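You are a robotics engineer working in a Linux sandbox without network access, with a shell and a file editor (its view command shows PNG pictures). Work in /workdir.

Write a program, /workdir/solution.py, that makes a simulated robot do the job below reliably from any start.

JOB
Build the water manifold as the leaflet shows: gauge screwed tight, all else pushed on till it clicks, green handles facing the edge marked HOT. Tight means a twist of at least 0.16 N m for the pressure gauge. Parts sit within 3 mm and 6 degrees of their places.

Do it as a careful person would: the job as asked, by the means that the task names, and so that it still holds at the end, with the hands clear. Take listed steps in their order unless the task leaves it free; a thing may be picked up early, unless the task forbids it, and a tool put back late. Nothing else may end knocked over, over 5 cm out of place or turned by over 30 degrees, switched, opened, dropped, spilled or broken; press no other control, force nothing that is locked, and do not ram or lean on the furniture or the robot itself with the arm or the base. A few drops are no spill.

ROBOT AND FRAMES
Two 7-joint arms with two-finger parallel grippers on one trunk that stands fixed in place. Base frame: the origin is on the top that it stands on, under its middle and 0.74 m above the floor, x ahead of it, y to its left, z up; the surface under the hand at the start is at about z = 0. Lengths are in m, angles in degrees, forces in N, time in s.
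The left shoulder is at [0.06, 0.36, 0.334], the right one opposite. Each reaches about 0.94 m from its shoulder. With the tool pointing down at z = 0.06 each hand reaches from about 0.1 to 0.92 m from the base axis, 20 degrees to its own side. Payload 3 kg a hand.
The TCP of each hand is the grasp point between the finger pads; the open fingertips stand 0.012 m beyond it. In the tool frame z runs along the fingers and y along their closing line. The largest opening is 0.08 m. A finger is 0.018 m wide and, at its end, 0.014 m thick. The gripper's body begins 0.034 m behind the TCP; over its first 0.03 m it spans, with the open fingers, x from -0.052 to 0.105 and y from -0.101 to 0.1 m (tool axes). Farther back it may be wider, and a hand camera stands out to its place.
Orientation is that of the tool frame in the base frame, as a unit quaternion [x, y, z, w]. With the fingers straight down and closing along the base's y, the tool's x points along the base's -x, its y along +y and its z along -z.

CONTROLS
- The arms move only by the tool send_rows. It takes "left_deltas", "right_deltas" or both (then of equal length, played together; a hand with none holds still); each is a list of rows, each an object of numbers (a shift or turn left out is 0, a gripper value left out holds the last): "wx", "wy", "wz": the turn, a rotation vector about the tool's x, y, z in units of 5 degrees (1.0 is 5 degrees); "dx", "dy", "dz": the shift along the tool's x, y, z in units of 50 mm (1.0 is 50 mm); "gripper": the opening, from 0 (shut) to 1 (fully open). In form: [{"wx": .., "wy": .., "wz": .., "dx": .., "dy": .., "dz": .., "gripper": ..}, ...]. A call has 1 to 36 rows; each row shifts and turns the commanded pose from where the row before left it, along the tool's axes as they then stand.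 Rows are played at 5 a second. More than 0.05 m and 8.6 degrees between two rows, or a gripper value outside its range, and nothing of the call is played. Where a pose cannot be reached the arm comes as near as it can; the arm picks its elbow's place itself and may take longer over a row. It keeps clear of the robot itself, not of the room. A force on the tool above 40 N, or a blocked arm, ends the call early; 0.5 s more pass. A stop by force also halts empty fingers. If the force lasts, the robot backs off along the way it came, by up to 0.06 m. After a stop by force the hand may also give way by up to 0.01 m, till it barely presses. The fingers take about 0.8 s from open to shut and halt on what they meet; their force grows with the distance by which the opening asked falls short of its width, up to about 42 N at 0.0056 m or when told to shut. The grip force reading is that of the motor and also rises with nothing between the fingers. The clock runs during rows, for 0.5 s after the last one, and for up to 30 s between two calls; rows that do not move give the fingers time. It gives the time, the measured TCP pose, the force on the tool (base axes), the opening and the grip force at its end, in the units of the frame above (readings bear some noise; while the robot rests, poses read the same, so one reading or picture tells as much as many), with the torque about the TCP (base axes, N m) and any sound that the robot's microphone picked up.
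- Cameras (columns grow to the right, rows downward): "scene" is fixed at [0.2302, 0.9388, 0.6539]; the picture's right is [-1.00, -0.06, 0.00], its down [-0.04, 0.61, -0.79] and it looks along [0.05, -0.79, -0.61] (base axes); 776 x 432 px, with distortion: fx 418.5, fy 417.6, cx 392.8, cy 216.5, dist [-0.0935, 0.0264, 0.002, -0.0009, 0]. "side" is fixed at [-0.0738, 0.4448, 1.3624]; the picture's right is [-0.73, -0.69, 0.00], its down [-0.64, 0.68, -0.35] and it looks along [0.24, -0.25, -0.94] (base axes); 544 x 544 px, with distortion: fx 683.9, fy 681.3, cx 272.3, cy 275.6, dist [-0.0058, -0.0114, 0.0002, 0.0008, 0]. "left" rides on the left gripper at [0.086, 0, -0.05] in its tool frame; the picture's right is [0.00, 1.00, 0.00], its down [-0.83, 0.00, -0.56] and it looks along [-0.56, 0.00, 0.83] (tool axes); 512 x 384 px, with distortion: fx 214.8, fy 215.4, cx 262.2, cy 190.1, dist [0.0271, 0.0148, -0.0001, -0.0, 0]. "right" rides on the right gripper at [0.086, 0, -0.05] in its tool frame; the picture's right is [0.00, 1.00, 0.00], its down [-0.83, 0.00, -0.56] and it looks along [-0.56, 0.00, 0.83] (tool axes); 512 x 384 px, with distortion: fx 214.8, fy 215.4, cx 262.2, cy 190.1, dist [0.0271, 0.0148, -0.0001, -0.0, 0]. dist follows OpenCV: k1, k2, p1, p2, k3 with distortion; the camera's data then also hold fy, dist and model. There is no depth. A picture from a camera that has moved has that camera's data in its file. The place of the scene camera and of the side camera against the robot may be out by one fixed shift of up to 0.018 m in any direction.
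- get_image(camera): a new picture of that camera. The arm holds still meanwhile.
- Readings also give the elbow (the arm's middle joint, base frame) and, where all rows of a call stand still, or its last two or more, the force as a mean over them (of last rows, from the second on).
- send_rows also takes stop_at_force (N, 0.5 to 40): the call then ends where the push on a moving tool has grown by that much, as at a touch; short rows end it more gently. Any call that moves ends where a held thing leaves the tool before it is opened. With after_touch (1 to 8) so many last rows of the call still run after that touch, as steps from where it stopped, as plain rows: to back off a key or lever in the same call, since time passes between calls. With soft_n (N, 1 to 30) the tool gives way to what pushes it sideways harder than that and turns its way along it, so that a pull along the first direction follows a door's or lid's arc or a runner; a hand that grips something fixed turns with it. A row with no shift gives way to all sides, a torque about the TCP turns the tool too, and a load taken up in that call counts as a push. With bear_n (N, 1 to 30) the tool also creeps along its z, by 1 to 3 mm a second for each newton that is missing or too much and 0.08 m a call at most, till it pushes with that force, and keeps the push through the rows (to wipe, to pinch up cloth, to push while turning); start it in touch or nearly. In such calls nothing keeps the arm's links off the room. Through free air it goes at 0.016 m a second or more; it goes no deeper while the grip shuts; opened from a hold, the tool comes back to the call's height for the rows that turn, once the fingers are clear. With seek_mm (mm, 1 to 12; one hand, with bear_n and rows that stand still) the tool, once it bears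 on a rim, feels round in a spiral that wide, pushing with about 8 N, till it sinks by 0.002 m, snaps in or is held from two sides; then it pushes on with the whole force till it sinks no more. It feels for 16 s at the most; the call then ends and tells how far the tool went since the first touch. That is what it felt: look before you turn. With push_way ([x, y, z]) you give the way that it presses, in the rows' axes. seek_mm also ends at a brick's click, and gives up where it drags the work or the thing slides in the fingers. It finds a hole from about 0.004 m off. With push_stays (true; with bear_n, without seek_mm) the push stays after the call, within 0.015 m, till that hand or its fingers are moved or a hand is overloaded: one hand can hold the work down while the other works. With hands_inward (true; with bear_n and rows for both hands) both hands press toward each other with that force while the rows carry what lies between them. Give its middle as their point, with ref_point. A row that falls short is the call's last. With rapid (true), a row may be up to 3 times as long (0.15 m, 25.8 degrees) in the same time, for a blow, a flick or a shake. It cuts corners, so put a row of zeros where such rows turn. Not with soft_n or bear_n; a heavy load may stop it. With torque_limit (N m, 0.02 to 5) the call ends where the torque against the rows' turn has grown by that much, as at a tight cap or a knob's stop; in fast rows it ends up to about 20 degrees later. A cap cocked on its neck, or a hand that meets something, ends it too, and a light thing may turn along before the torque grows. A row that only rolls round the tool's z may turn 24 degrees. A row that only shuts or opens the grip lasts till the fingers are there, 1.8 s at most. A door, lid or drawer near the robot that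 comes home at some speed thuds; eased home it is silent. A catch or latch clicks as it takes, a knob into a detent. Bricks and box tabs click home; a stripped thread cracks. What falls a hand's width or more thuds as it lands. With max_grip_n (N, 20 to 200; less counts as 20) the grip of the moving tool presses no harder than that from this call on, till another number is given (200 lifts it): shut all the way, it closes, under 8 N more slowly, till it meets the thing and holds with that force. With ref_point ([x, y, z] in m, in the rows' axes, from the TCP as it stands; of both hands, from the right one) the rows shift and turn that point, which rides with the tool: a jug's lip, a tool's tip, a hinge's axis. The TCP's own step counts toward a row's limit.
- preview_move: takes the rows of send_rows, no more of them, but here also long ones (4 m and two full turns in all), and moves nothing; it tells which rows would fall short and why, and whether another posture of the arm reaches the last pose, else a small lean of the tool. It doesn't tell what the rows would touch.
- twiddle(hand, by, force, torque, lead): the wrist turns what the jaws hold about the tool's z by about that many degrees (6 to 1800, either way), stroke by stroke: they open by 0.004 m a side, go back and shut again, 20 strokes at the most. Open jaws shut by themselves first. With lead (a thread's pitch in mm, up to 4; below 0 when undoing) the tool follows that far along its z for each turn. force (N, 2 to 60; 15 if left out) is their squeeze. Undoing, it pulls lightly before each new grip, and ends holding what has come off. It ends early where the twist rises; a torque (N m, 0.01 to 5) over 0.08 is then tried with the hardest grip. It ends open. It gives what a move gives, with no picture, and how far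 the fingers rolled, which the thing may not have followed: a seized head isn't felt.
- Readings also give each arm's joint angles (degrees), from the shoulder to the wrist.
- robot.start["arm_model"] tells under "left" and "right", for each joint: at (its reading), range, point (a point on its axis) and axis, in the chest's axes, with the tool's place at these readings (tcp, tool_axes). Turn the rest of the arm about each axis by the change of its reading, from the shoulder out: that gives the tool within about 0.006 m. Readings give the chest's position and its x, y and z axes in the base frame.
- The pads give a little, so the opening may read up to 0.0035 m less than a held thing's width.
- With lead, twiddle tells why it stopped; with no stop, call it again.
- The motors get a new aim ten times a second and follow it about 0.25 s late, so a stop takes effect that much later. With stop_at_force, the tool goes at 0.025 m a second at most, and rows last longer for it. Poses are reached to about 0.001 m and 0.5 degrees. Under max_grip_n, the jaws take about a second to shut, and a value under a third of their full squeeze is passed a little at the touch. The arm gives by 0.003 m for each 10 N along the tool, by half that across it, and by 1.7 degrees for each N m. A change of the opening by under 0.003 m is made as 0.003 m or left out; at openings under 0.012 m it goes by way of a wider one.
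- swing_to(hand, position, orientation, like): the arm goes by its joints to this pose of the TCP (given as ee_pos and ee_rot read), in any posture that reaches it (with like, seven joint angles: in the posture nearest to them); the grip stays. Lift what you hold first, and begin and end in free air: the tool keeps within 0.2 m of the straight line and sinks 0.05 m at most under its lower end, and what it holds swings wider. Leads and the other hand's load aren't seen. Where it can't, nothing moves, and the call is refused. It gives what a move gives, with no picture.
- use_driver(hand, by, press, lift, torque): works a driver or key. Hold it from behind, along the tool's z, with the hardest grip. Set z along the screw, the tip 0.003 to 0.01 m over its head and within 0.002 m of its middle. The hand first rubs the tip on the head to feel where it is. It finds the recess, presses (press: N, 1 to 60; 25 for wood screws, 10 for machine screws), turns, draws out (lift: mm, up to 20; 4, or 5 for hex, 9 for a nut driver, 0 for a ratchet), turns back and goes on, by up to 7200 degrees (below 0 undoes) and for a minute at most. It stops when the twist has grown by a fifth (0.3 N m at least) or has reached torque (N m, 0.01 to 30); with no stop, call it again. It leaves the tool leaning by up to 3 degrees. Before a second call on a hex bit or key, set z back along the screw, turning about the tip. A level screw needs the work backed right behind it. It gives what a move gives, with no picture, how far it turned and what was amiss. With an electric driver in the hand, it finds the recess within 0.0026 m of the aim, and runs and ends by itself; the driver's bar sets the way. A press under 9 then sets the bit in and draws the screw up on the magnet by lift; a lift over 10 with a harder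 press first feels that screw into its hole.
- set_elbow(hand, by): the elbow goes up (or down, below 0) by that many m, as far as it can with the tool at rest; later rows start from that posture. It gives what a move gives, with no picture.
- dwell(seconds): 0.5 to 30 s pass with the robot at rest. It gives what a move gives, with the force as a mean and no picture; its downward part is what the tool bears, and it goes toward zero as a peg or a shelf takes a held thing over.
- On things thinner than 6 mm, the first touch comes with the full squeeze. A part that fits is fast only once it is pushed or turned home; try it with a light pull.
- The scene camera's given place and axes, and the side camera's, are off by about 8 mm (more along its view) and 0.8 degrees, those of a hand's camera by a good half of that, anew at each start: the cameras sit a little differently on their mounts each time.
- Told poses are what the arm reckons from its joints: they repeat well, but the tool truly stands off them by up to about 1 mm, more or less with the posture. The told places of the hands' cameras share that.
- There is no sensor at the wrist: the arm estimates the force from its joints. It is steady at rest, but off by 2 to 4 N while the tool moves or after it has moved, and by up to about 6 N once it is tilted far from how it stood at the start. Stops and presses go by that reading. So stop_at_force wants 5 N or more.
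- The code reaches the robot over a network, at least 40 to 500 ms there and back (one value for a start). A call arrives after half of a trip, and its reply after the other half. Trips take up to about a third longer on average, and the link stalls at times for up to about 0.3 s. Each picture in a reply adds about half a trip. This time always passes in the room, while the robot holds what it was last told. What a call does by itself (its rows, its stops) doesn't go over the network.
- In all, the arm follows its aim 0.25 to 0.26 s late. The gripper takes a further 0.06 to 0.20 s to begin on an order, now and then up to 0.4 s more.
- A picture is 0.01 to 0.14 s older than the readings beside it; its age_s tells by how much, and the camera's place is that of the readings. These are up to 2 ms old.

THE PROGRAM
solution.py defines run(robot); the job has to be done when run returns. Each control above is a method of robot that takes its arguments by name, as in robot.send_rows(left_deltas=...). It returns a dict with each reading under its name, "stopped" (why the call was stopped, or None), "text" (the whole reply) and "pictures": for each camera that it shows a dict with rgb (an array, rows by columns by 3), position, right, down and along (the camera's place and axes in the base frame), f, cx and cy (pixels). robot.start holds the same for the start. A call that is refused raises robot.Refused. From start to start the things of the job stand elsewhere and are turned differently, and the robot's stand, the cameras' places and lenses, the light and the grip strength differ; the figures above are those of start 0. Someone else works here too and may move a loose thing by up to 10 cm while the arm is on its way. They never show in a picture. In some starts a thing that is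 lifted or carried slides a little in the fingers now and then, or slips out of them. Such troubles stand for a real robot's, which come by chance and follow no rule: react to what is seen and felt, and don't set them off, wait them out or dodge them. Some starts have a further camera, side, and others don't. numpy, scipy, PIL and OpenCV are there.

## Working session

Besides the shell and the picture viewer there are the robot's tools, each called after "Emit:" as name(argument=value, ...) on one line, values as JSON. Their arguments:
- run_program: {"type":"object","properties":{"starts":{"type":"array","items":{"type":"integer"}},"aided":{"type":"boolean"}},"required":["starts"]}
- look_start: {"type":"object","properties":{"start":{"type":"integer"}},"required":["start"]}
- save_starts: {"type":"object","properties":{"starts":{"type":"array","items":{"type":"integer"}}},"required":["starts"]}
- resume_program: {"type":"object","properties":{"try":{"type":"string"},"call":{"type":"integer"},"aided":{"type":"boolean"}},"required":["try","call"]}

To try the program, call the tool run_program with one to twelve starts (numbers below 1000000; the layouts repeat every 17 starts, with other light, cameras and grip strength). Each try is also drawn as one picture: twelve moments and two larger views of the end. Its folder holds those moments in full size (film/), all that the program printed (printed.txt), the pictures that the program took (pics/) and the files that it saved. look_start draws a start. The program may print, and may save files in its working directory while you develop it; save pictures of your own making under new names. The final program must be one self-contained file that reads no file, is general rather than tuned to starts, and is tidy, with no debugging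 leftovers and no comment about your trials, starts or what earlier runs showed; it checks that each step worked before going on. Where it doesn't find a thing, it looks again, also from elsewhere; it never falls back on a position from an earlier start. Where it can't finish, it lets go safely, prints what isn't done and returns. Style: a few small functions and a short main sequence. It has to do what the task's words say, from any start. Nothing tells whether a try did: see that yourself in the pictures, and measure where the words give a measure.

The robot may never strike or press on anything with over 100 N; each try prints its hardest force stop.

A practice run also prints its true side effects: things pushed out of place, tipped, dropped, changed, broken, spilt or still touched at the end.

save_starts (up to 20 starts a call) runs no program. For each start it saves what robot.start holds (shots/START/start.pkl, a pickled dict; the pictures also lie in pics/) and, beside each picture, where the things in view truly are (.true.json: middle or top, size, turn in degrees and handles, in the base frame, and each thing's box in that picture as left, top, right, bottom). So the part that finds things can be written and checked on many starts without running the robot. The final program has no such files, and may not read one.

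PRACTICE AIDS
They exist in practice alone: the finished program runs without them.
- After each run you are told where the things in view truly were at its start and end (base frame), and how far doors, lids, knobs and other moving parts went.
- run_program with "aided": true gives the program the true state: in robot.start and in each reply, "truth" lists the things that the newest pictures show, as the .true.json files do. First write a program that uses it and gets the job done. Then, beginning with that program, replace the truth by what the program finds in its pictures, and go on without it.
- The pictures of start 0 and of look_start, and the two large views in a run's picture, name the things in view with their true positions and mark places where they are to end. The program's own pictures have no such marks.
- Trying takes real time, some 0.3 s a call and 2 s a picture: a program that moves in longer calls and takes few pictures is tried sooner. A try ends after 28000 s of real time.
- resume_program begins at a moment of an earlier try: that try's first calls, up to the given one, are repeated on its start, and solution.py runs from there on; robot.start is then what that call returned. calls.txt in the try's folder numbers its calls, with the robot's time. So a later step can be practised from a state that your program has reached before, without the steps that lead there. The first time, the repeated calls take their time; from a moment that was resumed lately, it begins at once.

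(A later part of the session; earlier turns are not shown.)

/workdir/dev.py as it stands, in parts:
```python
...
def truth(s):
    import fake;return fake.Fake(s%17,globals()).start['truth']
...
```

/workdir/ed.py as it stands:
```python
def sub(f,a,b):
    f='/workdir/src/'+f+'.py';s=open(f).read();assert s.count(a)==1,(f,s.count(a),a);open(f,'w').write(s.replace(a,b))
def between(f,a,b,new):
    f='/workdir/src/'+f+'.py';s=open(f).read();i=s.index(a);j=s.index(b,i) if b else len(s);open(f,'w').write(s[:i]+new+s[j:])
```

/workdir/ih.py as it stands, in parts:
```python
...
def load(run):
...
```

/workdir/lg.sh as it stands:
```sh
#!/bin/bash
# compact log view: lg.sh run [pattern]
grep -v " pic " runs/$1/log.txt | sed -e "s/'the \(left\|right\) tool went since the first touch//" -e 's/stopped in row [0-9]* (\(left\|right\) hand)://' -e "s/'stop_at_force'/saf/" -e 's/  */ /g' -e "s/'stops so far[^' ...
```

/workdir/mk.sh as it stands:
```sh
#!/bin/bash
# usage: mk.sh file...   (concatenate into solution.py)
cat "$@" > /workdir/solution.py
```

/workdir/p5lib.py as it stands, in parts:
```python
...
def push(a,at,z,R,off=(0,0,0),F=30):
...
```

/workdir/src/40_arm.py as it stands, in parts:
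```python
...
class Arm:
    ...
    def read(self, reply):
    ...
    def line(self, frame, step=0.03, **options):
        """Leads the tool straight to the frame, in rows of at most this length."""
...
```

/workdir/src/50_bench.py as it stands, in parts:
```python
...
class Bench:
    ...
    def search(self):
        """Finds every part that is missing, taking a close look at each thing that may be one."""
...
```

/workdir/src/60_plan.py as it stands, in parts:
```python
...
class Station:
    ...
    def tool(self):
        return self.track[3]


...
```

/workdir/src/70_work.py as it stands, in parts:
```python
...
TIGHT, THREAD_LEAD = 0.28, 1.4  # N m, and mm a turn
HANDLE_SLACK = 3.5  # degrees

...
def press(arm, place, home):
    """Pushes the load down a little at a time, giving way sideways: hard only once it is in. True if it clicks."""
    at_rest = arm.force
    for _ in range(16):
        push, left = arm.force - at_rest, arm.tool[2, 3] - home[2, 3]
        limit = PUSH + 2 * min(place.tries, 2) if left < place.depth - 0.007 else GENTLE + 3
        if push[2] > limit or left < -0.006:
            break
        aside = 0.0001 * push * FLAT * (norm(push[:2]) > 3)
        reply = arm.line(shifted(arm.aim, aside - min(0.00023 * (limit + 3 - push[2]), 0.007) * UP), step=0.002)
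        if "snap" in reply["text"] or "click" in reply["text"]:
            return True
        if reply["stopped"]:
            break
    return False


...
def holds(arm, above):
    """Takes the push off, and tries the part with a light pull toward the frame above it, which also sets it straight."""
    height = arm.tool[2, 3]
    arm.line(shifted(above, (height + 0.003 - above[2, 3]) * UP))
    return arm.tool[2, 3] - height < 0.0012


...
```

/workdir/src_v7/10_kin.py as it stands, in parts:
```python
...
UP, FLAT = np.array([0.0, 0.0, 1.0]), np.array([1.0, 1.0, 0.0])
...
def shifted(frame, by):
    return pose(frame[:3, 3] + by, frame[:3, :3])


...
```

```bash
cd /workdir && cat > t28.py <<'EOF'
import glob,re,collections,numpy as np
R=collections.defaultdict(list)
for d in sorted(glob.glob('runs/02[6-9]_*')+glob.glob('runs/03*')):
    L=open(d+'/log.txt').read().split('\n')
    for i,l in enumerate(L):
        if m:=re.match(r'## fit (\w+) (.*) on',l):kind=m[2];hand=m[1]
        if l.startswith('## pushed'):
            g=lambda l:(np.array(re.search(r't\d+ \[(.*?)\]',l)[1].split(),float),np.array(re.search(r'F \[(.*?)\]',l)[1].split(),float))
            try:(p0,f0),(p1,f1)=g(L[i-1]),g(L[i+1])
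            except Exception:continue
            R[kind,hand,'True' in l,'pop' in L[i+1]].append((p1[2]-p0[2],f0[2],f1[2]))
for k,v in sorted(R.items()):
    v=np.array(v);print(k,len(v),'rise',v[:,0].min().round(1),np.median(v[:,0]).round(1),v[:,0].max().round(1),'push',v[:,1].min(),np.median(v[:,1]).round(1),v[:,1].max(),'pull',v[:,2].min(),np.median(v[:,2]).round(1),v[:,2].max())
EOF
python t28.py
```

```text
('arrestor', 'left', False, False) 2 rise 6.5 6.8 7.0 push 18.3 18.4 18.4 pull -1.8 -1.5 -1.1
('arrestor', 'left', True, False) 23 rise -0.2 0.0 0.2 push 1.8 24.6 32.2 pull -14.4 -9.6 -4.0
('arrestor', 'right', True, False) 23 rise -0.2 0.0 0.2 push 13.4 22.7 27.9 pull -7.9 -5.4 -2.9
('blue stub', 'left', False, False) 1 rise 6.7 6.7 6.7 push 17.5 17.5 17.5 pull 1.7 1.7 1.7
('blue stub', 'left', True, False) 60 rise -0.4 0.1 0.3 push 14.1 22.4 28.9 pull -10.8 -8.3 -4.6
('end stop', 'left', False, False) 1 rise 2.4 2.4 2.4 push 34.9 34.9 34.9 pull -0.1 -0.1 -0.1
('end stop', 'left', True, False) 47 rise 0.0 0.0 0.1 push 9.3 25.6 36.5 pull -16.3 -9.8 -5.4
('end stop', 'left', True, True) 14 rise 0.0 3.0 3.6 push 4.2 21.2 33.9 pull -2.7 -0.4 1.0
('end stop', 'right', True, False) 15 rise 0.0 0.0 0.1 push 16.7 24.3 28.6 pull -9.3 -6.0 -3.5
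('red stub', 'left', False, False) 1 rise 6.9 6.9 6.9 push 18.1 18.1 18.1 pull -1.5 -1.5 -1.5
('red stub', 'left', True, False) 60 rise -0.4 0.1 0.4 push 12.2 24.6 31.2 pull -13.3 -9.0 -5.3
('valve', 'left', True, False) 56 rise -0.1 0.1 0.5 push 11.9 17.2 27.1 pull -15.8 -9.2 -5.6
('valve', 'right', True, False) 87 rise -0.5 0.0 0.4 push 11.7 17.6 26.2 pull -9.7 -6.4 -2.7
```

```bash
cd /workdir && cat > e4.py <<'EOF'
from ed import *
sub('70_work','''        reply = arm.line(shifted(arm.aim, aside - min(0.00023 * (limit + 3 - push[2]), 0.007) * UP), step=0.002)
''','''        deeper = min(0.00023 * (limit + 3 - push[2]), max(left, 0) + 0.002, 0.007)
        reply = arm.line(shifted(arm.aim, aside - deeper * UP), step=0.002)
''')
sub('70_work','for _ in range(16):','for _ in range(24):')
sub('70_work','''(height + 0.003 - above[2, 3]) * UP))
    return arm.tool[2, 3] - height < 0.0012''','''(height + 0.002 - above[2, 3]) * UP))
    return arm.tool[2, 3] - height < 0.001''')
sub('70_work','HANDLE_SLACK = 3.5','HANDLE_SLACK = 3')
EOF
python e4.py; ./mk.sh src/[0-9]*.py; ./lg.sh 030_start78 . 170 | sed -n '/slipped out/,/## put down/p' | grep -E "^##" | grep -vE "shift|TREE|OFF|pushed|hover|handle|load" | head -30; ./lg.sh 030_start76 . 170 | grep -E "^## (stick|foll|put|fit)" | head -12
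```

```text
## TROUBLE the valve slipped out of the right hand 
## frames valve 61311
## rough valve 0.497 [ 0.391 -0.034 0.014] 91.749
## frames valve 13726
## found valve 0.463 mid [391.1 -34.7 13.7] axis [ 0.93 0.36 -0.02] x [-0.33 0.87 0.35]
## found valve 0.448 mid [391.2 -34.7 13.7] axis [ 0.93 0.36 -0.01] x [-0.33 0.87 0.37]
## found valve 0.307 mid [391.4 -34.6 14.1] axis [-0.93 -0.36 0. ] x [-0.33 0.87 0.36]
## found valve 0.258 mid [388.6 -34.4 23.6] axis [ 0.89 0.31 -0.34] x [-0.38 0.91 -0.16]
## odd [('ed valve', [0.389, -0.031, 0.016], -70.0, 90)]
## fit right valve on cold port 4
## correct right valve on cold port 4
## fit right valve on cold port 3
## fit left valve on hot port 5
## correct right valve on hot port 5
## fit left valve on hot port 4
## put down [ 0.47 -0.148 0.013] 90.0
## fit left gauge on cold port 6
## fit right end stop on cold port 5
## fit left end stop on hot port 6
## stick left red stub
## followed [0.237 0.447 0. ] 0.389 | est [236.9 448.1 0. ] 90.0 true end stop [238. 448. 15.] -89.0 0
## put down [0.341 0.581 0. ] 0.252
## followed [0.341 0.581 0. ] 0.382 | est [339.8 581.3 0. ] 90.0 true ipe stub [341. 581. 50.] -100.0 0
## fit left end stop on hot port 3
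## fit right valve on cold port 2
## fit left valve on cold port 3
## fit left valve on cold port 4
## fit right valve on hot port 2
```

Emit:
run_program(starts=[74,75,79,80], aided=true)

```text
start 74: the program ran to its end; ended at 1056 s after 659 calls; force stops 0; side effects: none; picture: runs/031_start74/film.png
truly, at the start (base frame, m): copper hammer arrestor middle [0.235, -0.195, 0.053], turned -98.0 degrees; green-handled valve middle [0.099, 0.022, 0.03], turned -129.0 degrees; red pipe stub middle [0.23, 0.58, 0.05], turned -90.0 degrees; brass end stop middle [0.207, 0.459, 0.015], turned -119.0 degrees; green-handled valve middle [0.156, -0.124, 0.03], turned -117.0 degrees; red pipe stub middle [0.285, 0.53, 0.05], turned -90.0 degrees; green-handled valve middle [0.262, -0.048, 0.03], turned -77.0 degrees; red pipe stub middle [0.34, 0.58, 0.05], turned -90.0 degrees; brass end stop middle [0.261, 0.468, 0.015], turned -101.0 degrees; copper hammer arrestor middle [0.3, -0.195, 0.053], turned -98.0 degrees; green-handled valve middle [0.248, -0.135, 0.03], turned -100.0 degrees; blue pipe stub middle [0.23, 0.53, 0.05], turned -90.0 degrees; green-handled valve middle [0.347, -0.063, 0.03], turned -70.0 degrees; blue pipe stub middle [0.285, 0.58, 0.05], turned -90.0 degrees; green-handled valve middle [0.437, -0.086, 0.03], turned -69.0 degrees; blue pipe stub middle [0.34, 0.53, 0.05], turned -90.0 degrees
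truly, at the end (base frame, m): copper hammer arrestor middle [0.267, 0.335, 0.113], turned -113.0 degrees; green-handled valve middle [0.261, 0.277, 0.09], turned -93.0 degrees; red pipe stub middle [0.267, 0.103, 0.15], turned -135.0 degrees; brass end stop middle [0.267, 0.219, 0.075], turned 156.0 degrees; green-handled valve middle [0.261, 0.161, 0.09], turned -92.0 degrees; red pipe stub middle [0.268, 0.161, 0.15], turned -120.0 degrees; green-handled valve middle [0.357, 0.161, 0.09], turned -89.0 degrees; red pipe stub middle [0.267, 0.277, 0.15], turned -130.0 degrees; brass end stop middle [0.267, 0.045, 0.075], turned 169.0 degrees; copper hammer arrestor middle [0.363, 0.335, 0.113], turned -99.0 degrees; green-handled valve middle [0.261, 0.103, 0.09], turned -90.0 degrees; blue pipe stub middle [0.363, 0.161, 0.15], turned -135.0 degrees; green-handled valve middle [0.358, 0.219, 0.09], turned -93.0 degrees; blue pipe stub middle [0.364, 0.219, 0.15], turned -151.0 degrees; green-handled valve middle [0.357, 0.277, 0.09], turned -92.0 degrees; blue pipe stub middle [0.364, 0.277, 0.15], turned -151.0 degrees
Not done: nothing

start 75: the program ran to its end; ended at 4797 s after 1724 calls; force stops 0; side effects: none; picture: runs/031_start75/film.png
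truly, at the start (base frame, m): copper hammer arrestor middle [0.235, -0.195, 0.053], turned -98.0 degrees; green-handled valve middle [0.096, 0.025, 0.03], turned -71.0 degrees; red pipe stub middle [0.23, 0.58, 0.05], turned -90.0 degrees; brass end stop middle [0.201, 0.446, 0.015], turned -130.0 degrees; green-handled valve middle [0.109, -0.105, 0.03], turned -117.0 degrees; red pipe stub middle [0.285, 0.53, 0.05], turned -90.0 degrees; green-handled valve middle [0.193, -0.052, 0.03], turned -121.0 degrees; red pipe stub middle [0.34, 0.58, 0.05], turned -90.0 degrees; brass end stop middle [0.26, 0.455, 0.015], turned -63.0 degrees; copper hammer arrestor middle [0.3, -0.195, 0.053], turned -98.0 degrees; green-handled valve middle [0.291, -0.059, 0.03], turned -77.0 degrees; blue pipe stub middle [0.23, 0.53, 0.05], turned -90.0 degrees; green-handled valve middle [0.392, -0.059, 0.03], turned -89.0 degrees; blue pipe stub middle [0.285, 0.58, 0.05], turned -90.0 degrees; green-handled valve middle [0.282, -0.12, 0.03], turned -68.0 degrees; blue pipe stub middle [0.34, 0.53, 0.05], turned -90.0 degrees
truly, at the end (base frame, m): copper hammer arrestor middle [0.235, -0.195, 0.053], turned -98.0 degrees; green-handled valve middle [0.096, 0.025, 0.03], turned -71.0 degrees; red pipe stub middle [0.23, 0.58, 0.05], turned -90.0 degrees; brass end stop middle [0.267, 0.045, 0.076], turned -119.0 degrees; green-handled valve middle [0.109, -0.105, 0.03], turned -117.0 degrees; red pipe stub middle [0.285, 0.53, 0.05], turned -90.0 degrees; green-handled valve middle [0.193, -0.052, 0.03], turned -121.0 degrees; red pipe stub middle [0.34, 0.579, 0.05], turned -100.0 degrees; brass end stop middle [0.267, 0.219, 0.075], turned -96.0 degrees; copper hammer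 arrestor middle [0.3, -0.195, 0.053], turned -98.0 degrees; green-handled valve middle [0.291, -0.059, 0.03], turned -77.0 degrees; blue pipe stub middle [0.23, 0.53, 0.05], turned -90.0 degrees; green-handled valve middle [0.392, -0.059, 0.03], turned -89.0 degrees; blue pipe stub middle [0.285, 0.58, 0.05], turned -90.0 degrees; green-handled valve middle [0.282, -0.12, 0.03], turned -68.0 degrees; blue pipe stub middle [0.34, 0.53, 0.05], turned -90.0 degrees
Setback: the end stop slipped out of the left hand
Setback: the end stop is not where it was
Setback: the end stop slipped out of the left hand
Setback: the end stop slipped out of the left hand
Setback: the left arm was stopped on its way
Setback: the end stop is not where it was
Setback: one end stop is nowhere to be seen
Setback: one end stop is nowhere to be seen
Setback: one end stop is nowhere to be seen
Setback: one end stop is nowhere to be seen
Not done: end stop on hot port 6, valve on cold port 2, valve on cold port 3, valve on cold port 4, valve on hot port 2, valve on hot port 4, valve on hot port 5, arrestor on cold port 1, arrestor on hot port 1, blue stub on cold port 2, blue stub on cold port 3, blue stub on cold port 4, red stub on hot port 2, red stub on hot port 4, red stub on hot port 5

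start 79: the program ran to its end; ended at 1439 s after 804 calls; force stops 0; side effects: none; picture: runs/031_start79/film.png
truly, at the start (base frame, m): copper hammer arrestor middle [0.235, -0.195, 0.053], turned -98.0 degrees; green-handled valve middle [0.092, 0.02, 0.03], turned -95.0 degrees; red pipe stub middle [0.23, 0.58, 0.05], turned -90.0 degrees; brass end stop middle [0.193, 0.449, 0.015], turned -86.0 degrees; green-handled valve middle [0.187, -0.053, 0.03], turned -96.0 degrees; red pipe stub middle [0.285, 0.53, 0.05], turned -90.0 degrees; green-handled valve middle [0.286, -0.044, 0.03], turned -88.0 degrees; red pipe stub middle [0.34, 0.58, 0.05], turned -90.0 degrees; brass end stop middle [0.422, 0.427, 0.015], turned -97.0 degrees; copper hammer arrestor middle [0.3, -0.195, 0.053], turned -98.0 degrees; green-handled valve middle [0.242, -0.108, 0.03], turned -116.0 degrees; blue pipe stub middle [0.23, 0.53, 0.05], turned -90.0 degrees; green-handled valve middle [0.411, -0.067, 0.03], turned -56.0 degrees; blue pipe stub middle [0.285, 0.58, 0.05], turned -90.0 degrees; green-handled valve middle [0.316, -0.115, 0.03], turned -73.0 degrees; blue pipe stub middle [0.34, 0.53, 0.05], turned -90.0 degrees
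truly, at the end (base frame, m): copper hammer arrestor middle [0.267, 0.335, 0.113], turned -113.0 degrees; green-handled valve middle [0.262, 0.277, 0.09], turned -89.0 degrees; red pipe stub middle [0.268, 0.103, 0.15], turned -135.0 degrees; brass end stop middle [0.267, 0.045, 0.075], turned 178.0 degrees; green-handled valve middle [0.358, 0.277, 0.09], turned -92.0 degrees; red pipe stub middle [0.268, 0.161, 0.15], turned -120.0 degrees; green-handled valve middle [0.262, 0.161, 0.09], turned -90.0 degrees; red pipe stub middle [0.268, 0.277, 0.15], turned -110.0 degrees; brass end stop middle [0.363, 0.103, 0.075], turned -142.0 degrees; copper hammer arrestor middle [0.363, 0.335, 0.113], turned -99.0 degrees; green-handled valve middle [0.358, 0.161, 0.09], turned -90.0 degrees; blue pipe stub middle [0.364, 0.161, 0.15], turned -135.0 degrees; green-handled valve middle [0.357, 0.219, 0.09], turned -91.0 degrees; blue pipe stub middle [0.363, 0.219, 0.15], turned -157.0 degrees; green-handled valve middle [0.261, 0.103, 0.09], turned -91.0 degrees; blue pipe stub middle [0.364, 0.276, 0.15], turned -150.0 degrees
Setback: the valve slipped out of the right hand
Setback: the valve slipped out of the right hand
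Not done: nothing

start 80: the program ran to its end; ended at 1152 s after 646 calls; force stops 0; side effects: none; picture: runs/031_start80/film.png
truly, at the start (base frame, m): copper hammer arrestor middle [0.235, -0.195, 0.053], turned -98.0 degrees; green-handled valve middle [0.126, -0.051, 0.03], turned -126.0 degrees; red pipe stub middle [0.23, 0.58, 0.05], turned -90.0 degrees; brass end stop middle [0.211, 0.472, 0.015], turned -86.0 degrees; green-handled valve middle [0.2, -0.096, 0.03], turned -104.0 degrees; red pipe stub middle [0.285, 0.53, 0.05], turned -90.0 degrees; green-handled valve middle [0.263, -0.067, 0.03], turned -96.0 degrees; red pipe stub middle [0.34, 0.58, 0.05], turned -90.0 degrees; brass end stop middle [0.281, 0.437, 0.015], turned -62.0 degrees; copper hammer arrestor middle [0.3, -0.195, 0.053], turned -98.0 degrees; green-handled valve middle [0.263, -0.123, 0.03], turned -119.0 degrees; blue pipe stub middle [0.23, 0.53, 0.05], turned -90.0 degrees; green-handled valve middle [0.455, -0.075, 0.03], turned -122.0 degrees; blue pipe stub middle [0.285, 0.58, 0.05], turned -90.0 degrees; green-handled valve middle [0.351, -0.092, 0.03], turned -83.0 degrees; blue pipe stub middle [0.34, 0.53, 0.05], turned -90.0 degrees
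truly, at the end (base frame, m): copper hammer arrestor middle [0.267, 0.335, 0.113], turned -113.0 degrees; green-handled valve middle [0.357, 0.219, 0.09], turned -91.0 degrees; red pipe stub middle [0.267, 0.103, 0.15], turned -135.0 degrees; brass end stop middle [0.267, 0.219, 0.075], turned -177.0 degrees; green-handled valve middle [0.261, 0.103, 0.09], turned -91.0 degrees; red pipe stub middle [0.267, 0.162, 0.15], turned -120.0 degrees; green-handled valve middle [0.261, 0.277, 0.09], turned -92.0 degrees; red pipe stub middle [0.267, 0.277, 0.15], turned -110.0 degrees; brass end stop middle [0.267, 0.045, 0.075], turned 163.0 degrees; copper hammer arrestor middle [0.363, 0.335, 0.113], turned -99.0 degrees; green-handled valve middle [0.261, 0.161, 0.09], turned -87.0 degrees; blue pipe stub middle [0.363, 0.161, 0.15], turned -135.0 degrees; green-handled valve middle [0.357, 0.161, 0.09], turned -89.0 degrees; blue pipe stub middle [0.364, 0.219, 0.15], turned -150.0 degrees; green-handled valve middle [0.357, 0.277, 0.09], turned -92.0 degrees; blue pipe stub middle [0.363, 0.278, 0.15], turned -150.0 degrees
Not done: nothing
```

```bash
cd /workdir; ./lg.sh 031_start75 . 190 | grep -E "^##|left the|passed|heard" | grep -vE "shift|TREE|OFF|frames|REF" | sed -n '8,90p'
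```

```text
## rough end stop 0.296 [0.413 0.465 0.013] 0.0
## found end stop 0.293 mid [413.5 465.4 13. ] axis [0. 0. 1.] x [1. 0. 0.]
## found end stop 0.257 mid [413. 467.1 11.9] axis [ 0.53 -0.84 0.09] x [ 0.05 -0.08 -1. ]
## found end stop 0.24 mid [413.2 462.1 12.5] axis [0.73 0.68 0.1 ] x [ 0.06 0.08 -0.99]
## found end stop 0.214 mid [416.4 465.7 11.8] axis [-0.93 0.36 0.09] x [-0.08 0.06 -1. ]
## odd []
## hover end stop 0.382 [0.413 0.465 0. ] | est [413.3 464.8 0. ] 90.0
## fit left end stop on cold port 5
## load end stop 
128 send l t361 [362.3 102.8 79.9] F [-7.4 -0.2 18.4] w 0.0262 40.1 ['heard: snap']
## pushed True [-0.375 0.293 0. ]
## hover end stop 0.362 [0.26 0.454 0. ] | est [260.4 453.9 0. ] 90.0 true end stop [260. 455. 15.] -63.0 0
## TROUBLE the end stop is not where it was 
## rough end stop 0.38 [0.35 0.421 0.013] 0.0
## found end stop 0.334 mid [349.3 420.8 13. ] axis [0. 0. 1.] x [1. 0. 0.]
## found end stop 0.249 mid [352. 421.6 12.7] axis [ 0.07 -0.97 0.24] x [-0.01 -0.24 -0.97]
## found end stop 0.245 mid [348.9 422.1 11.3] axis [ 0.94 -0.25 0.21] x [ 0.2 -0.07 -0.98]
## found end stop 0.237 mid [351.8 425. 10. ] axis [ 0.56 -0.82 0.1 ] x [ 0.05 -0.08 -1. ]
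## odd []
## hover end stop 0.374 [0.349 0.421 0. ] | est [350.2 421.5 0. ] 90.0 true end stop [350. 422. 15.] -66.0 0
## fit right end stop on hot port 3
## load end stop SLID TRUE [ 0.7 0.1 -3.8] tilt 0
## load end stop TRUE [ 0.5 -0.3 -0.5] tilt 0
200 send r t498 [266.7 218.7 84. ] F [-2.9 -8.1 23.6] w 0.0259 40.0 ['heard: snap']
## pushed True [-0.251 0.328 0.3 ]
## stick left red stub
## hover red stub 0.384 [0.34 0.579 0. ] | est [339.8 578.7 0. ] 90.0 true ipe stub [340. 580. 50.] -90.0 0
## load red stub TRUE [-0.2 1. -0.3] tilt 3
## followed [0.231 0.445 0. ] 0.35 | est [230.6 449.7 0. ] 90.0 true end stop [233. 446. 15.] -125.0 0
## load red stub TRUE [ 0.4 0.5 -0.1] tilt 0
## put down [0.34 0.579 0. ] 0.161
## followed [0.34 0.579 0. ] 0.409 | est [340.3 577.9 0. ] 90.0 true ipe stub [340. 579. 50.] -100.0 0
## hover end stop 0.356 [0.231 0.45 0. ] | est [232.5 444.7 0. ] 90.0 true end stop [233. 446. 15.] -125.0 0
## fit left end stop on hot port 6
257 swin l t627 [344.6 398.3 264.1] F [-2.7 1.5 1.5] w 0.0 30.9 ['heard: thud', 'stopped (left hand): the held thing left the tool']
## TROUBLE the end stop slipped out of the left hand 
## rough end stop 0.12 [0.348 0.506 0.035] 77.884
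## rough end stop 0.116 [0.344 0.504 0.035] 58.819
## rough end stop 0.109 [0.331 0.505 0.034] 86.406
## rough end stop 0.169 [0.216 0.56 0.01 ] 97.133
## rough end stop 0.362 [0.371 0.12 0.071] 37.645
## found end stop 0.099 mid [334.2 81.5 39. ] axis [-0.99 -0.03 -0.16] x [ 0.16 0. -0.99]
## found end stop 0.099 mid [328.8 81.3 36.2] axis [-0.22 0.97 0.11] x [-0.02 0.11 -0.99]
## found end stop 0.094 mid [331.4 85.3 52.7] axis [-0.99 -0.06 -0.15] x [ 0.15 -0. -0.99]
## found end stop 0.087 mid [333.2 83.9 57.3] axis [-0.42 0.81 0.42] x [-0.21 0.36 -0.91]
## odd [('end stop', [0.662, 0.576, 0.014], 128.0, 90)]
## rough end stop 0.274 [0.377 0.118 0.075] 8.616
## rough end stop 0.265 [0.378 0.119 0.074] 100.406
## rough end stop 0.192 [ 0.298 -0.052 0.071] 82.489
## rough end stop 0.182 [ 0.292 -0.051 0.071] 85.568
## rough end stop 0.162 [ 0.216 -0.191 0.012] 96.438
## rough end stop 0.238 [ 0.285 -0.095 0.052] 46.003
## odd [('end stop', [0.662, 0.576, 0.014], 128.0, 90)]
## rough end stop 0.228 [ 0.279 -0.086 0.052] 65.478
## rough end stop 0.193 [ 0.292 -0.095 0.057] 22.398
## rough end stop 0.18 [ 0.286 -0.088 0.056] 120.641
## rough end stop 0.177 [0.118 0.038 0.03 ] 88.613
## rough end stop 0.223 [0.245 0.028 0.079] 52.44
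## odd [('end stop', [0.662, 0.576, 0.014], 128.0, 90)]
## rough end stop 0.205 [0.247 0.034 0.077] 34.856
## rough end stop 0.176 [0.355 0.074 0.076] 47.193
## rough end stop 0.159 [0.266 0.489 0.021] 121.453
## rough end stop 0.152 [0.357 0.074 0.077] 49.394
## rough end stop 0.146 [0.351 0.07 0.076] 90.756
## rough end stop 0.457 [ 0.285 -0.035 0.043] 9.064
## found end stop 0.122 mid [287.9 -65.3 79.5] axis [-0.81 0.36 0.46] x [-0.36 0.3 -0.88]
## found end stop 0.1 mid [289.1 -69. 74.9] axis [ 0.1 0.92 -0.38] x [-0.06 -0.38 -0.92]
## found end stop 0.098 mid [288.2 -62.7 69.1] axis [-0.47 -0.88 0.11] x [-0.06 -0.09 -0.99]
## odd [('end stop', [0.662, 0.576, 0.014], 128.0, 90)]
## rough end stop 0.41 [ 0.287 -0.038 0.038] 23.075
## rough end stop 0.391 [ 0.286 -0.032 0.054] 92.827
## rough end stop 0.372 [ 0.287 -0.035 0.04 ] 91.338
## rough end stop 0.334 [ 0.289 -0.03 0.053] 80.74
## rough end stop 0.147 [0.334 0.096 0.038] 47.883
## rough end stop 0.145 [ 0.326 -0.198 0.055] 104.985
## rough end stop 0.127 [ 0.416 -0.023 0.03 ] 95.263
## rough end stop 0.334 [ 0.288 -0.088 0.058] 103.287
## found end stop 0.126 mid [299.7 -59.4 77.1] axis [ 0.59 -0.7 0.42] x [ 0.32 -0.27 -0.91]
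## found end stop 0.116 mid [285.6 -55.4 68.9] axis [-0.61 0.79 -0.01] x [ 0.01 -0.01 -1. ]
## found end stop 0.111 mid [ 282.9 -128.1 76.3] axis [-0.14 -0.98 0.15] x [-0.03 -0.15 -0.99]
## found end stop 0.098 mid [287.3 -59.2 75.9] axis [ 0.22 -0.97 0.1 ] x [ 0.02 -0.1 -0.99]
## odd [('end stop', [0.662, 0.576, 0.014], 128.0, 90)]
## rough end stop 0.292 [ 0.291 -0.109 0.074] 81.456
```

```bash
cd /workdir && ./lg.sh 031_start75 . 150 | grep -E "^##|left the|passed|heard" | grep -vE "shift|TREE|OFF|frames|REF" | awk '/rough/{if($5<0.3)next} /found/{if($5<0.245)next} /odd/{if($0==last)next; last=$0} {print}' | sed -n '/257 swin/,$p' | head -60; python - <<'EOF'
import pickle,numpy as np
S=pickle.load(open('/workdir/runs/031_start75/truth.pkl','rb'));last=None
for n,nm,T in S:
    for t in T:
        if 'stop' in t['name'] and t['centre'][2]<.07 and n>240 or 'stop' in t['name'] and n>240 and abs(t['centre'][2]-.075)>.004:
            e=(tuple(t['centre']),t.get('tilt'))
            if e!=last:print(n,nm,e,end='; ');last=e
EOF
```

```text
257 swin l t627 [344.6 398.3 264.1] F [-2.7 1.5 1.5] w 0.0 30.9 ['heard: thud', 'stopped (left hand): the held thing left the tool']
## TROUBLE the end stop slipped out of the left hand 
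## rough end stop 0.362 [0.371 0.12 0.071] 37.645
## odd [('end stop', [0.662, 0.576, 0.014], 128.0, 90)]
## rough end stop 0.457 [ 0.285 -0.035 0.043] 9.064
## rough end stop 0.41 [ 0.287 -0.038 0.038] 23.075
## rough end stop 0.391 [ 0.286 -0.032 0.054] 92.827
## rough end stop 0.372 [ 0.287 -0.035 0.04 ] 91.338
## rough end stop 0.334 [ 0.289 -0.03 0.053] 80.74
## rough end stop 0.334 [ 0.288 -0.088 0.058] 103.287
## rough end stop 0.366 [0.663 0.577 0.014] 87.757
## found end stop 0.385 mid [664. 577.4 12.4] axis [-0.77 -0.63 -0.1 ] x [ 0.08 0.06 -1. ]
## found end stop 0.372 mid [663.9 577.3 12.5] axis [-0.78 -0.62 -0.08] x [ 0.05 0.06 -1. ]
## found end stop 0.348 mid [659.3 573.6 10.4] axis [0.78 0.6 0.17] x [ 0.13 0.11 -0.99]
## found end stop 0.263 mid [660.4 576.8 15. ] axis [ 0.52 -0.78 0.35] x [ 0.19 -0.29 -0.94]
## hover end stop 0.322 [0.674 0.586 0.014] | est [674.8 585.2 13.7] 126.9 true end stop [662. 576. 14.] 128.0 90
## fit left end stop on hot port 6
475 swin l t1226 [614.4 641. 99.8] F [0.1 1. 0.8] w 0.0 29.3 ['stopped (left hand): the held thing left the tool']
## TROUBLE the end stop slipped out of the left hand 
476 swin l t1227 [614.5 641. 100. ] F [0. 1. 0.6] w 0.0 30.0 ['stopped (left hand): the held thing left the tool']
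## TROUBLE the left arm was stopped on its way 
## rough end stop 0.328 [0.613 0.61 0.013] 93.139
## found end stop 0.342 mid [613.1 610.6 12.7] axis [-0.03 -0.99 -0.16] x [ 0.01 0.16 -0.99]
## found end stop 0.301 mid [612.8 610.3 12. ] axis [ 0.05 -0.99 -0.09] x [ 0.01 0.09 -1. ]
## found end stop 0.29 mid [612.6 604.5 11. ] axis [0.08 0.98 0.21] x [ 0.03 0.21 -0.98]
## odd [('end stop', [0.613, 0.608, 0.014], -3.0, 90)]
## hover end stop 0.364 [0.613 0.623 0.015] | est [614.9 623.3 14.8] 170.9 true end stop [613. 608. 14.] -3.0 90
## fit left end stop on hot port 6
## load end stop TRUE [-0.2 -1.5 0.9] tilt 8
## pushed False [ 0.044 -0.39 7.609]
## correct right end stop on hot port 6
## hover end stop 0.17 [0.267 0.044 0.06 ] | est [268.9 43.9 60. ] 270.0 true end stop [267. 45. 76.] -119.0 0
## TROUBLE the end stop is not where it was 
## rough end stop 0.366 [ 0.273 -0.099 0.039] 21.655
## odd []
## rough end stop 0.356 [ 0.275 -0.1 0.038] 10.678
## rough end stop 0.33 [ 0.275 -0.099 0.039] 15.427
## rough end stop 0.374 [0.371 0.12 0.072] 38.065
## rough end stop 0.442 [0.289 0.002 0.058] 105.587
## rough end stop 0.436 [0.293 0.033 0.079] 44.242
## rough end stop 0.433 [ 0.29 -0. 0.058] 90.623
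## rough end stop 0.43 [0.295 0.004 0.057] 23.712
## rough end stop 0.364 [0.29 0.036 0.082] 56.89
## rough end stop 0.339 [0.291 0.032 0.074] 72.505
## rough end stop 0.338 [ 0.197 -0.035 0.039] 29.023
## rough end stop 0.306 [ 0.195 -0.027 0.055] 100.699
## rough end stop 0.308 [ 0.288 -0.088 0.058] 104.801
## TROUBLE one end stop is nowhere to be seen 
## rough end stop 0.416 [ 0.275 -0.099 0.038] 10.343
## rough end stop 0.411 [ 0.278 -0.102 0.034] 7.582
## rough end stop 0.396 [ 0.276 -0.099 0.039] 7.33
## rough end stop 0.35 [ 0.277 -0.098 0.038] 11.776
## rough end stop 0.304 [ 0.268 -0.092 0.049] 74.302
## rough end stop 0.304 [ 0.274 -0.099 0.039] 70.278
## rough end stop 0.328 [ 0.382 -0.038 0.052] 91.567
## rough end stop 0.421 [ 0.274 -0.029 0.054] 6.719
## rough end stop 0.302 [ 0.275 -0.04 0.057] 105.999
## TROUBLE one end stop is nowhere to be seen 
## rough end stop 0.309 [ 0.274 -0.099 0.038] 90.408
## rough end stop 0.355 [0.372 0.12 0.071] 35.125
241 send_rows ((0.233, 0.446, 0.015), 0); 253 send_rows ((0.234, 0.446, 0.015), 0); 254 send_rows ((0.233, 0.446, 0.085), 0); 255 swing_to ((0.289, 0.439, 0.141), 12); 256 swing_to ((0.329, 0.421, 0.207), 24); 257 swing_to ((0.604, 0.544, 0.024), 75); 258 swing_to ((0.662, 0.576, 0.014), 90); 473 send_rows ((0.663, 0.576, 0.014), 90); 474 send_rows ((0.662, 0.576, 0.084), 90); 475 swing_to ((0.613, 0.606, 0.014), 91); 476 swing_to ((0.613, 0.608, 0.014), 90); 505 send_rows ((0.613, 0.607, 0.013), 90); 506 send_rows ((0.613, 0.608, 0.083), 90); 507 swing_to ((0.662, 0.572, 0.116), 87); 508 swing_to ((0.706, 0.538, 0.163), 86); 509 swing_to ((0.744, 0.506, 0.226), 87); 510 swing_to ((0.775, 0.477, 0.3), 90); 511 swing_to ((0.763, 0.424, 0.355), 87); 512 swing_to ((0.741, 0.371, 0.41), 84); 513 swing_to ((0.707,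 0.321, 0.464), 81); 514 swing_to ((0.663, 0.276, 0.516), 80); 515 swing_to ((0.616, 0.192, 0.469), 77); 516 swing_to ((0.557, 0.132, 0.432), 69); 517 swing_to ((0.495, 0.094, 0.409), 56); 518 swing_to ((0.437, 0.072, 0.402), 41); 519 swing_to ((0.385, 0.057, 0.41), 25); 520 swing_to ((0.335, 0.045, 0.431), 12); 521 swing_to ((0.328, 0.028, 0.366), 9); 522 swing_to ((0.316, 0.019, 0.302), 7); 523 swing_to ((0.302, 0.018, 0.24), 6); 524 swing_to ((0.284, 0.027, 0.18), 7); 525 swing_to ((0.266, 0.044, 0.125), 9); 526 get_image ((0.266, 0.044, 0.125), 8); 527 send_rows ((0.266, 0.044, 0.099), 9); 528 send_rows ((0.266, 0.044, 0.095), 9); 529 send_rows ((0.266, 0.043, 0.091), 8); 530 send_rows ((0.267, 0.043, 0.087), 8); 531 send_rows ((0.267, 0.043, 0.084), 9); 533 send_rows ((0.267, 0.043, 0.084), 8); 534 send_rows ((0.267, 0.044, 0.084), 8); 
```

View /workdir/runs/031_start75/film.png

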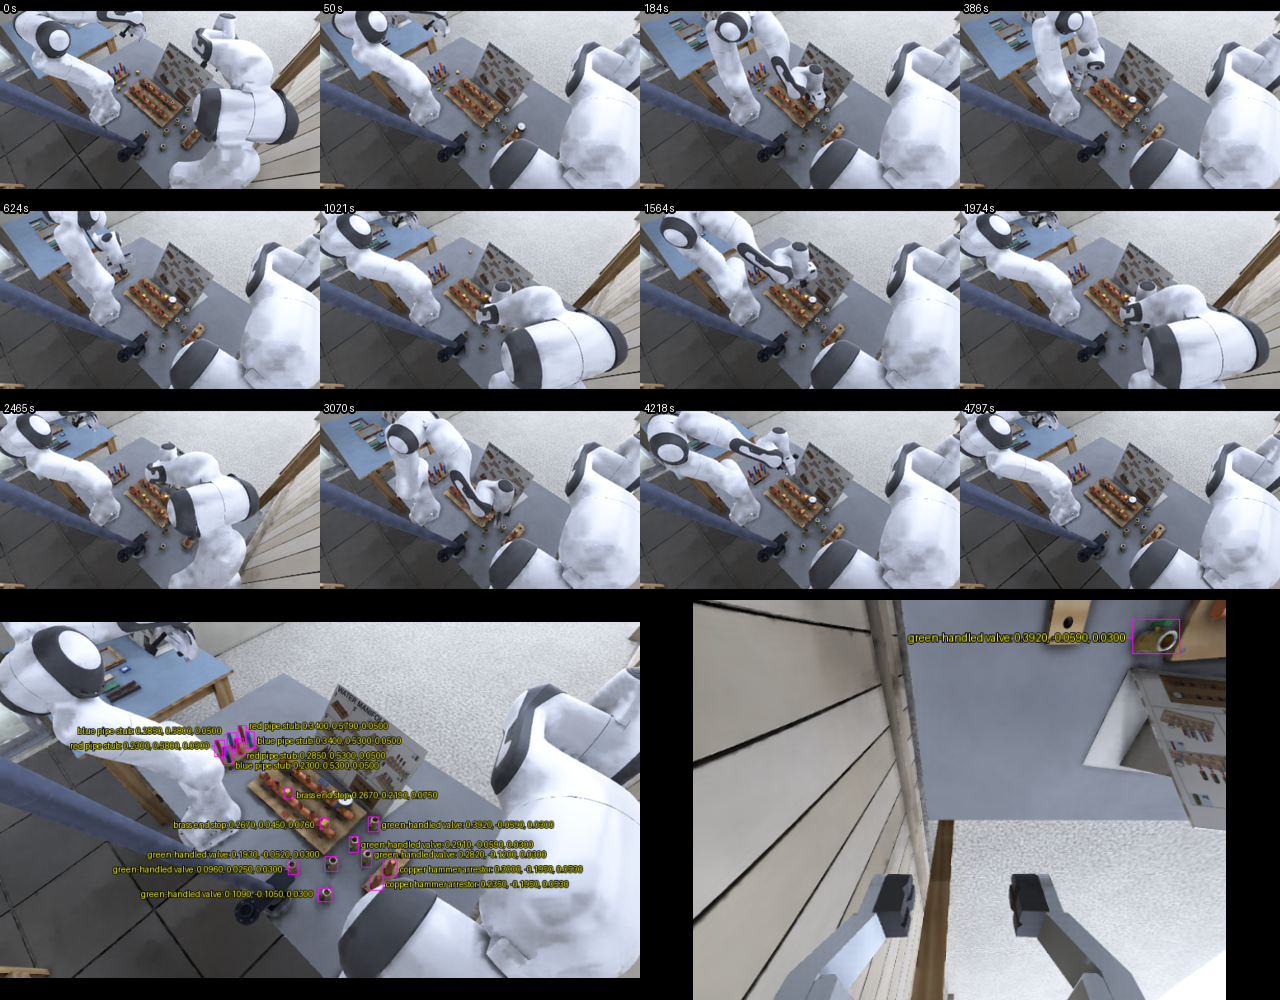

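```bash
cd /workdir && cat runs/02[3-9]_*/log.txt runs/03*/log.txt | grep -oE "TROUBLE the .* slipped out" | sort | uniq -c; cat runs/02[3-9]_*/log.txt runs/03*/log.txt | grep -E "## load .*SLID TRUE" | sed -E 's/## load (.*) SLID TRUE \[ *([-0-9.]+) +([-0-9.]+) +([-0-9.]+) *\].*/\1:\4/' | awk -F: '$2<-4{a[$1]=a[$1]" "int(-$2)}END{for(k in a)print k":"a[k]}'; cat runs/02[3-9]_*/log.txt runs/03*/log.txt | grep -oE "## fit \w+ .* on " | cut -d' ' -f4-5 | sort | uniq -c; for r in runs/02[5-9]_* runs/03*; do echo -n "${r#runs/}:$(grep -c 'slipped out' $r/log.txt)/$(grep -E '## load .*SLID TRUE' $r/log.txt | grep -cE ' -([5-9]|[12][0-9])\.[0-9]* *\]') "; done
```

```text
      2 TROUBLE the arrestor slipped out
      6 TROUBLE the end stop slipped out
      2 TROUBLE the red stub slipped out
      6 TROUBLE the valve slipped out
arrestor: 10
end stop: 4
red stub: 12 17 22 15
valve: 12
blue stub: 24 20 19
     58 arrestor on
     78 blue stub
    104 end stop
     34 gauge on
     79 red stub
    183 valve on
025_start10:0/0 025_start14:0/1 025_start15:0/0 025_start5:2/0 026_start11:0/0 026_start12:0/0 026_start13:3/2 026_start16:0/2 026_start5:0/0 026_start6:0/0 026_start7:2/0 026_start8:0/0 027_start11:0/0 027_start5:1/0 027_start6:0/0 027_start7:0/0 028_start42:1/1 028_start44:0/0 028_start46:0/0 028_start48:0/0 028_start49:1/0 028_start51:0/0 029_start56:0/0 029_start65:0/0 029_start66:0/1 029_start67:0/0 030_start68:0/0 030_start76:0/0 030_start78:1/1 030_start81:0/0 031_start74:0/0 031_start75:3/0 031_start79:2/1 031_start80:0/0 
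```

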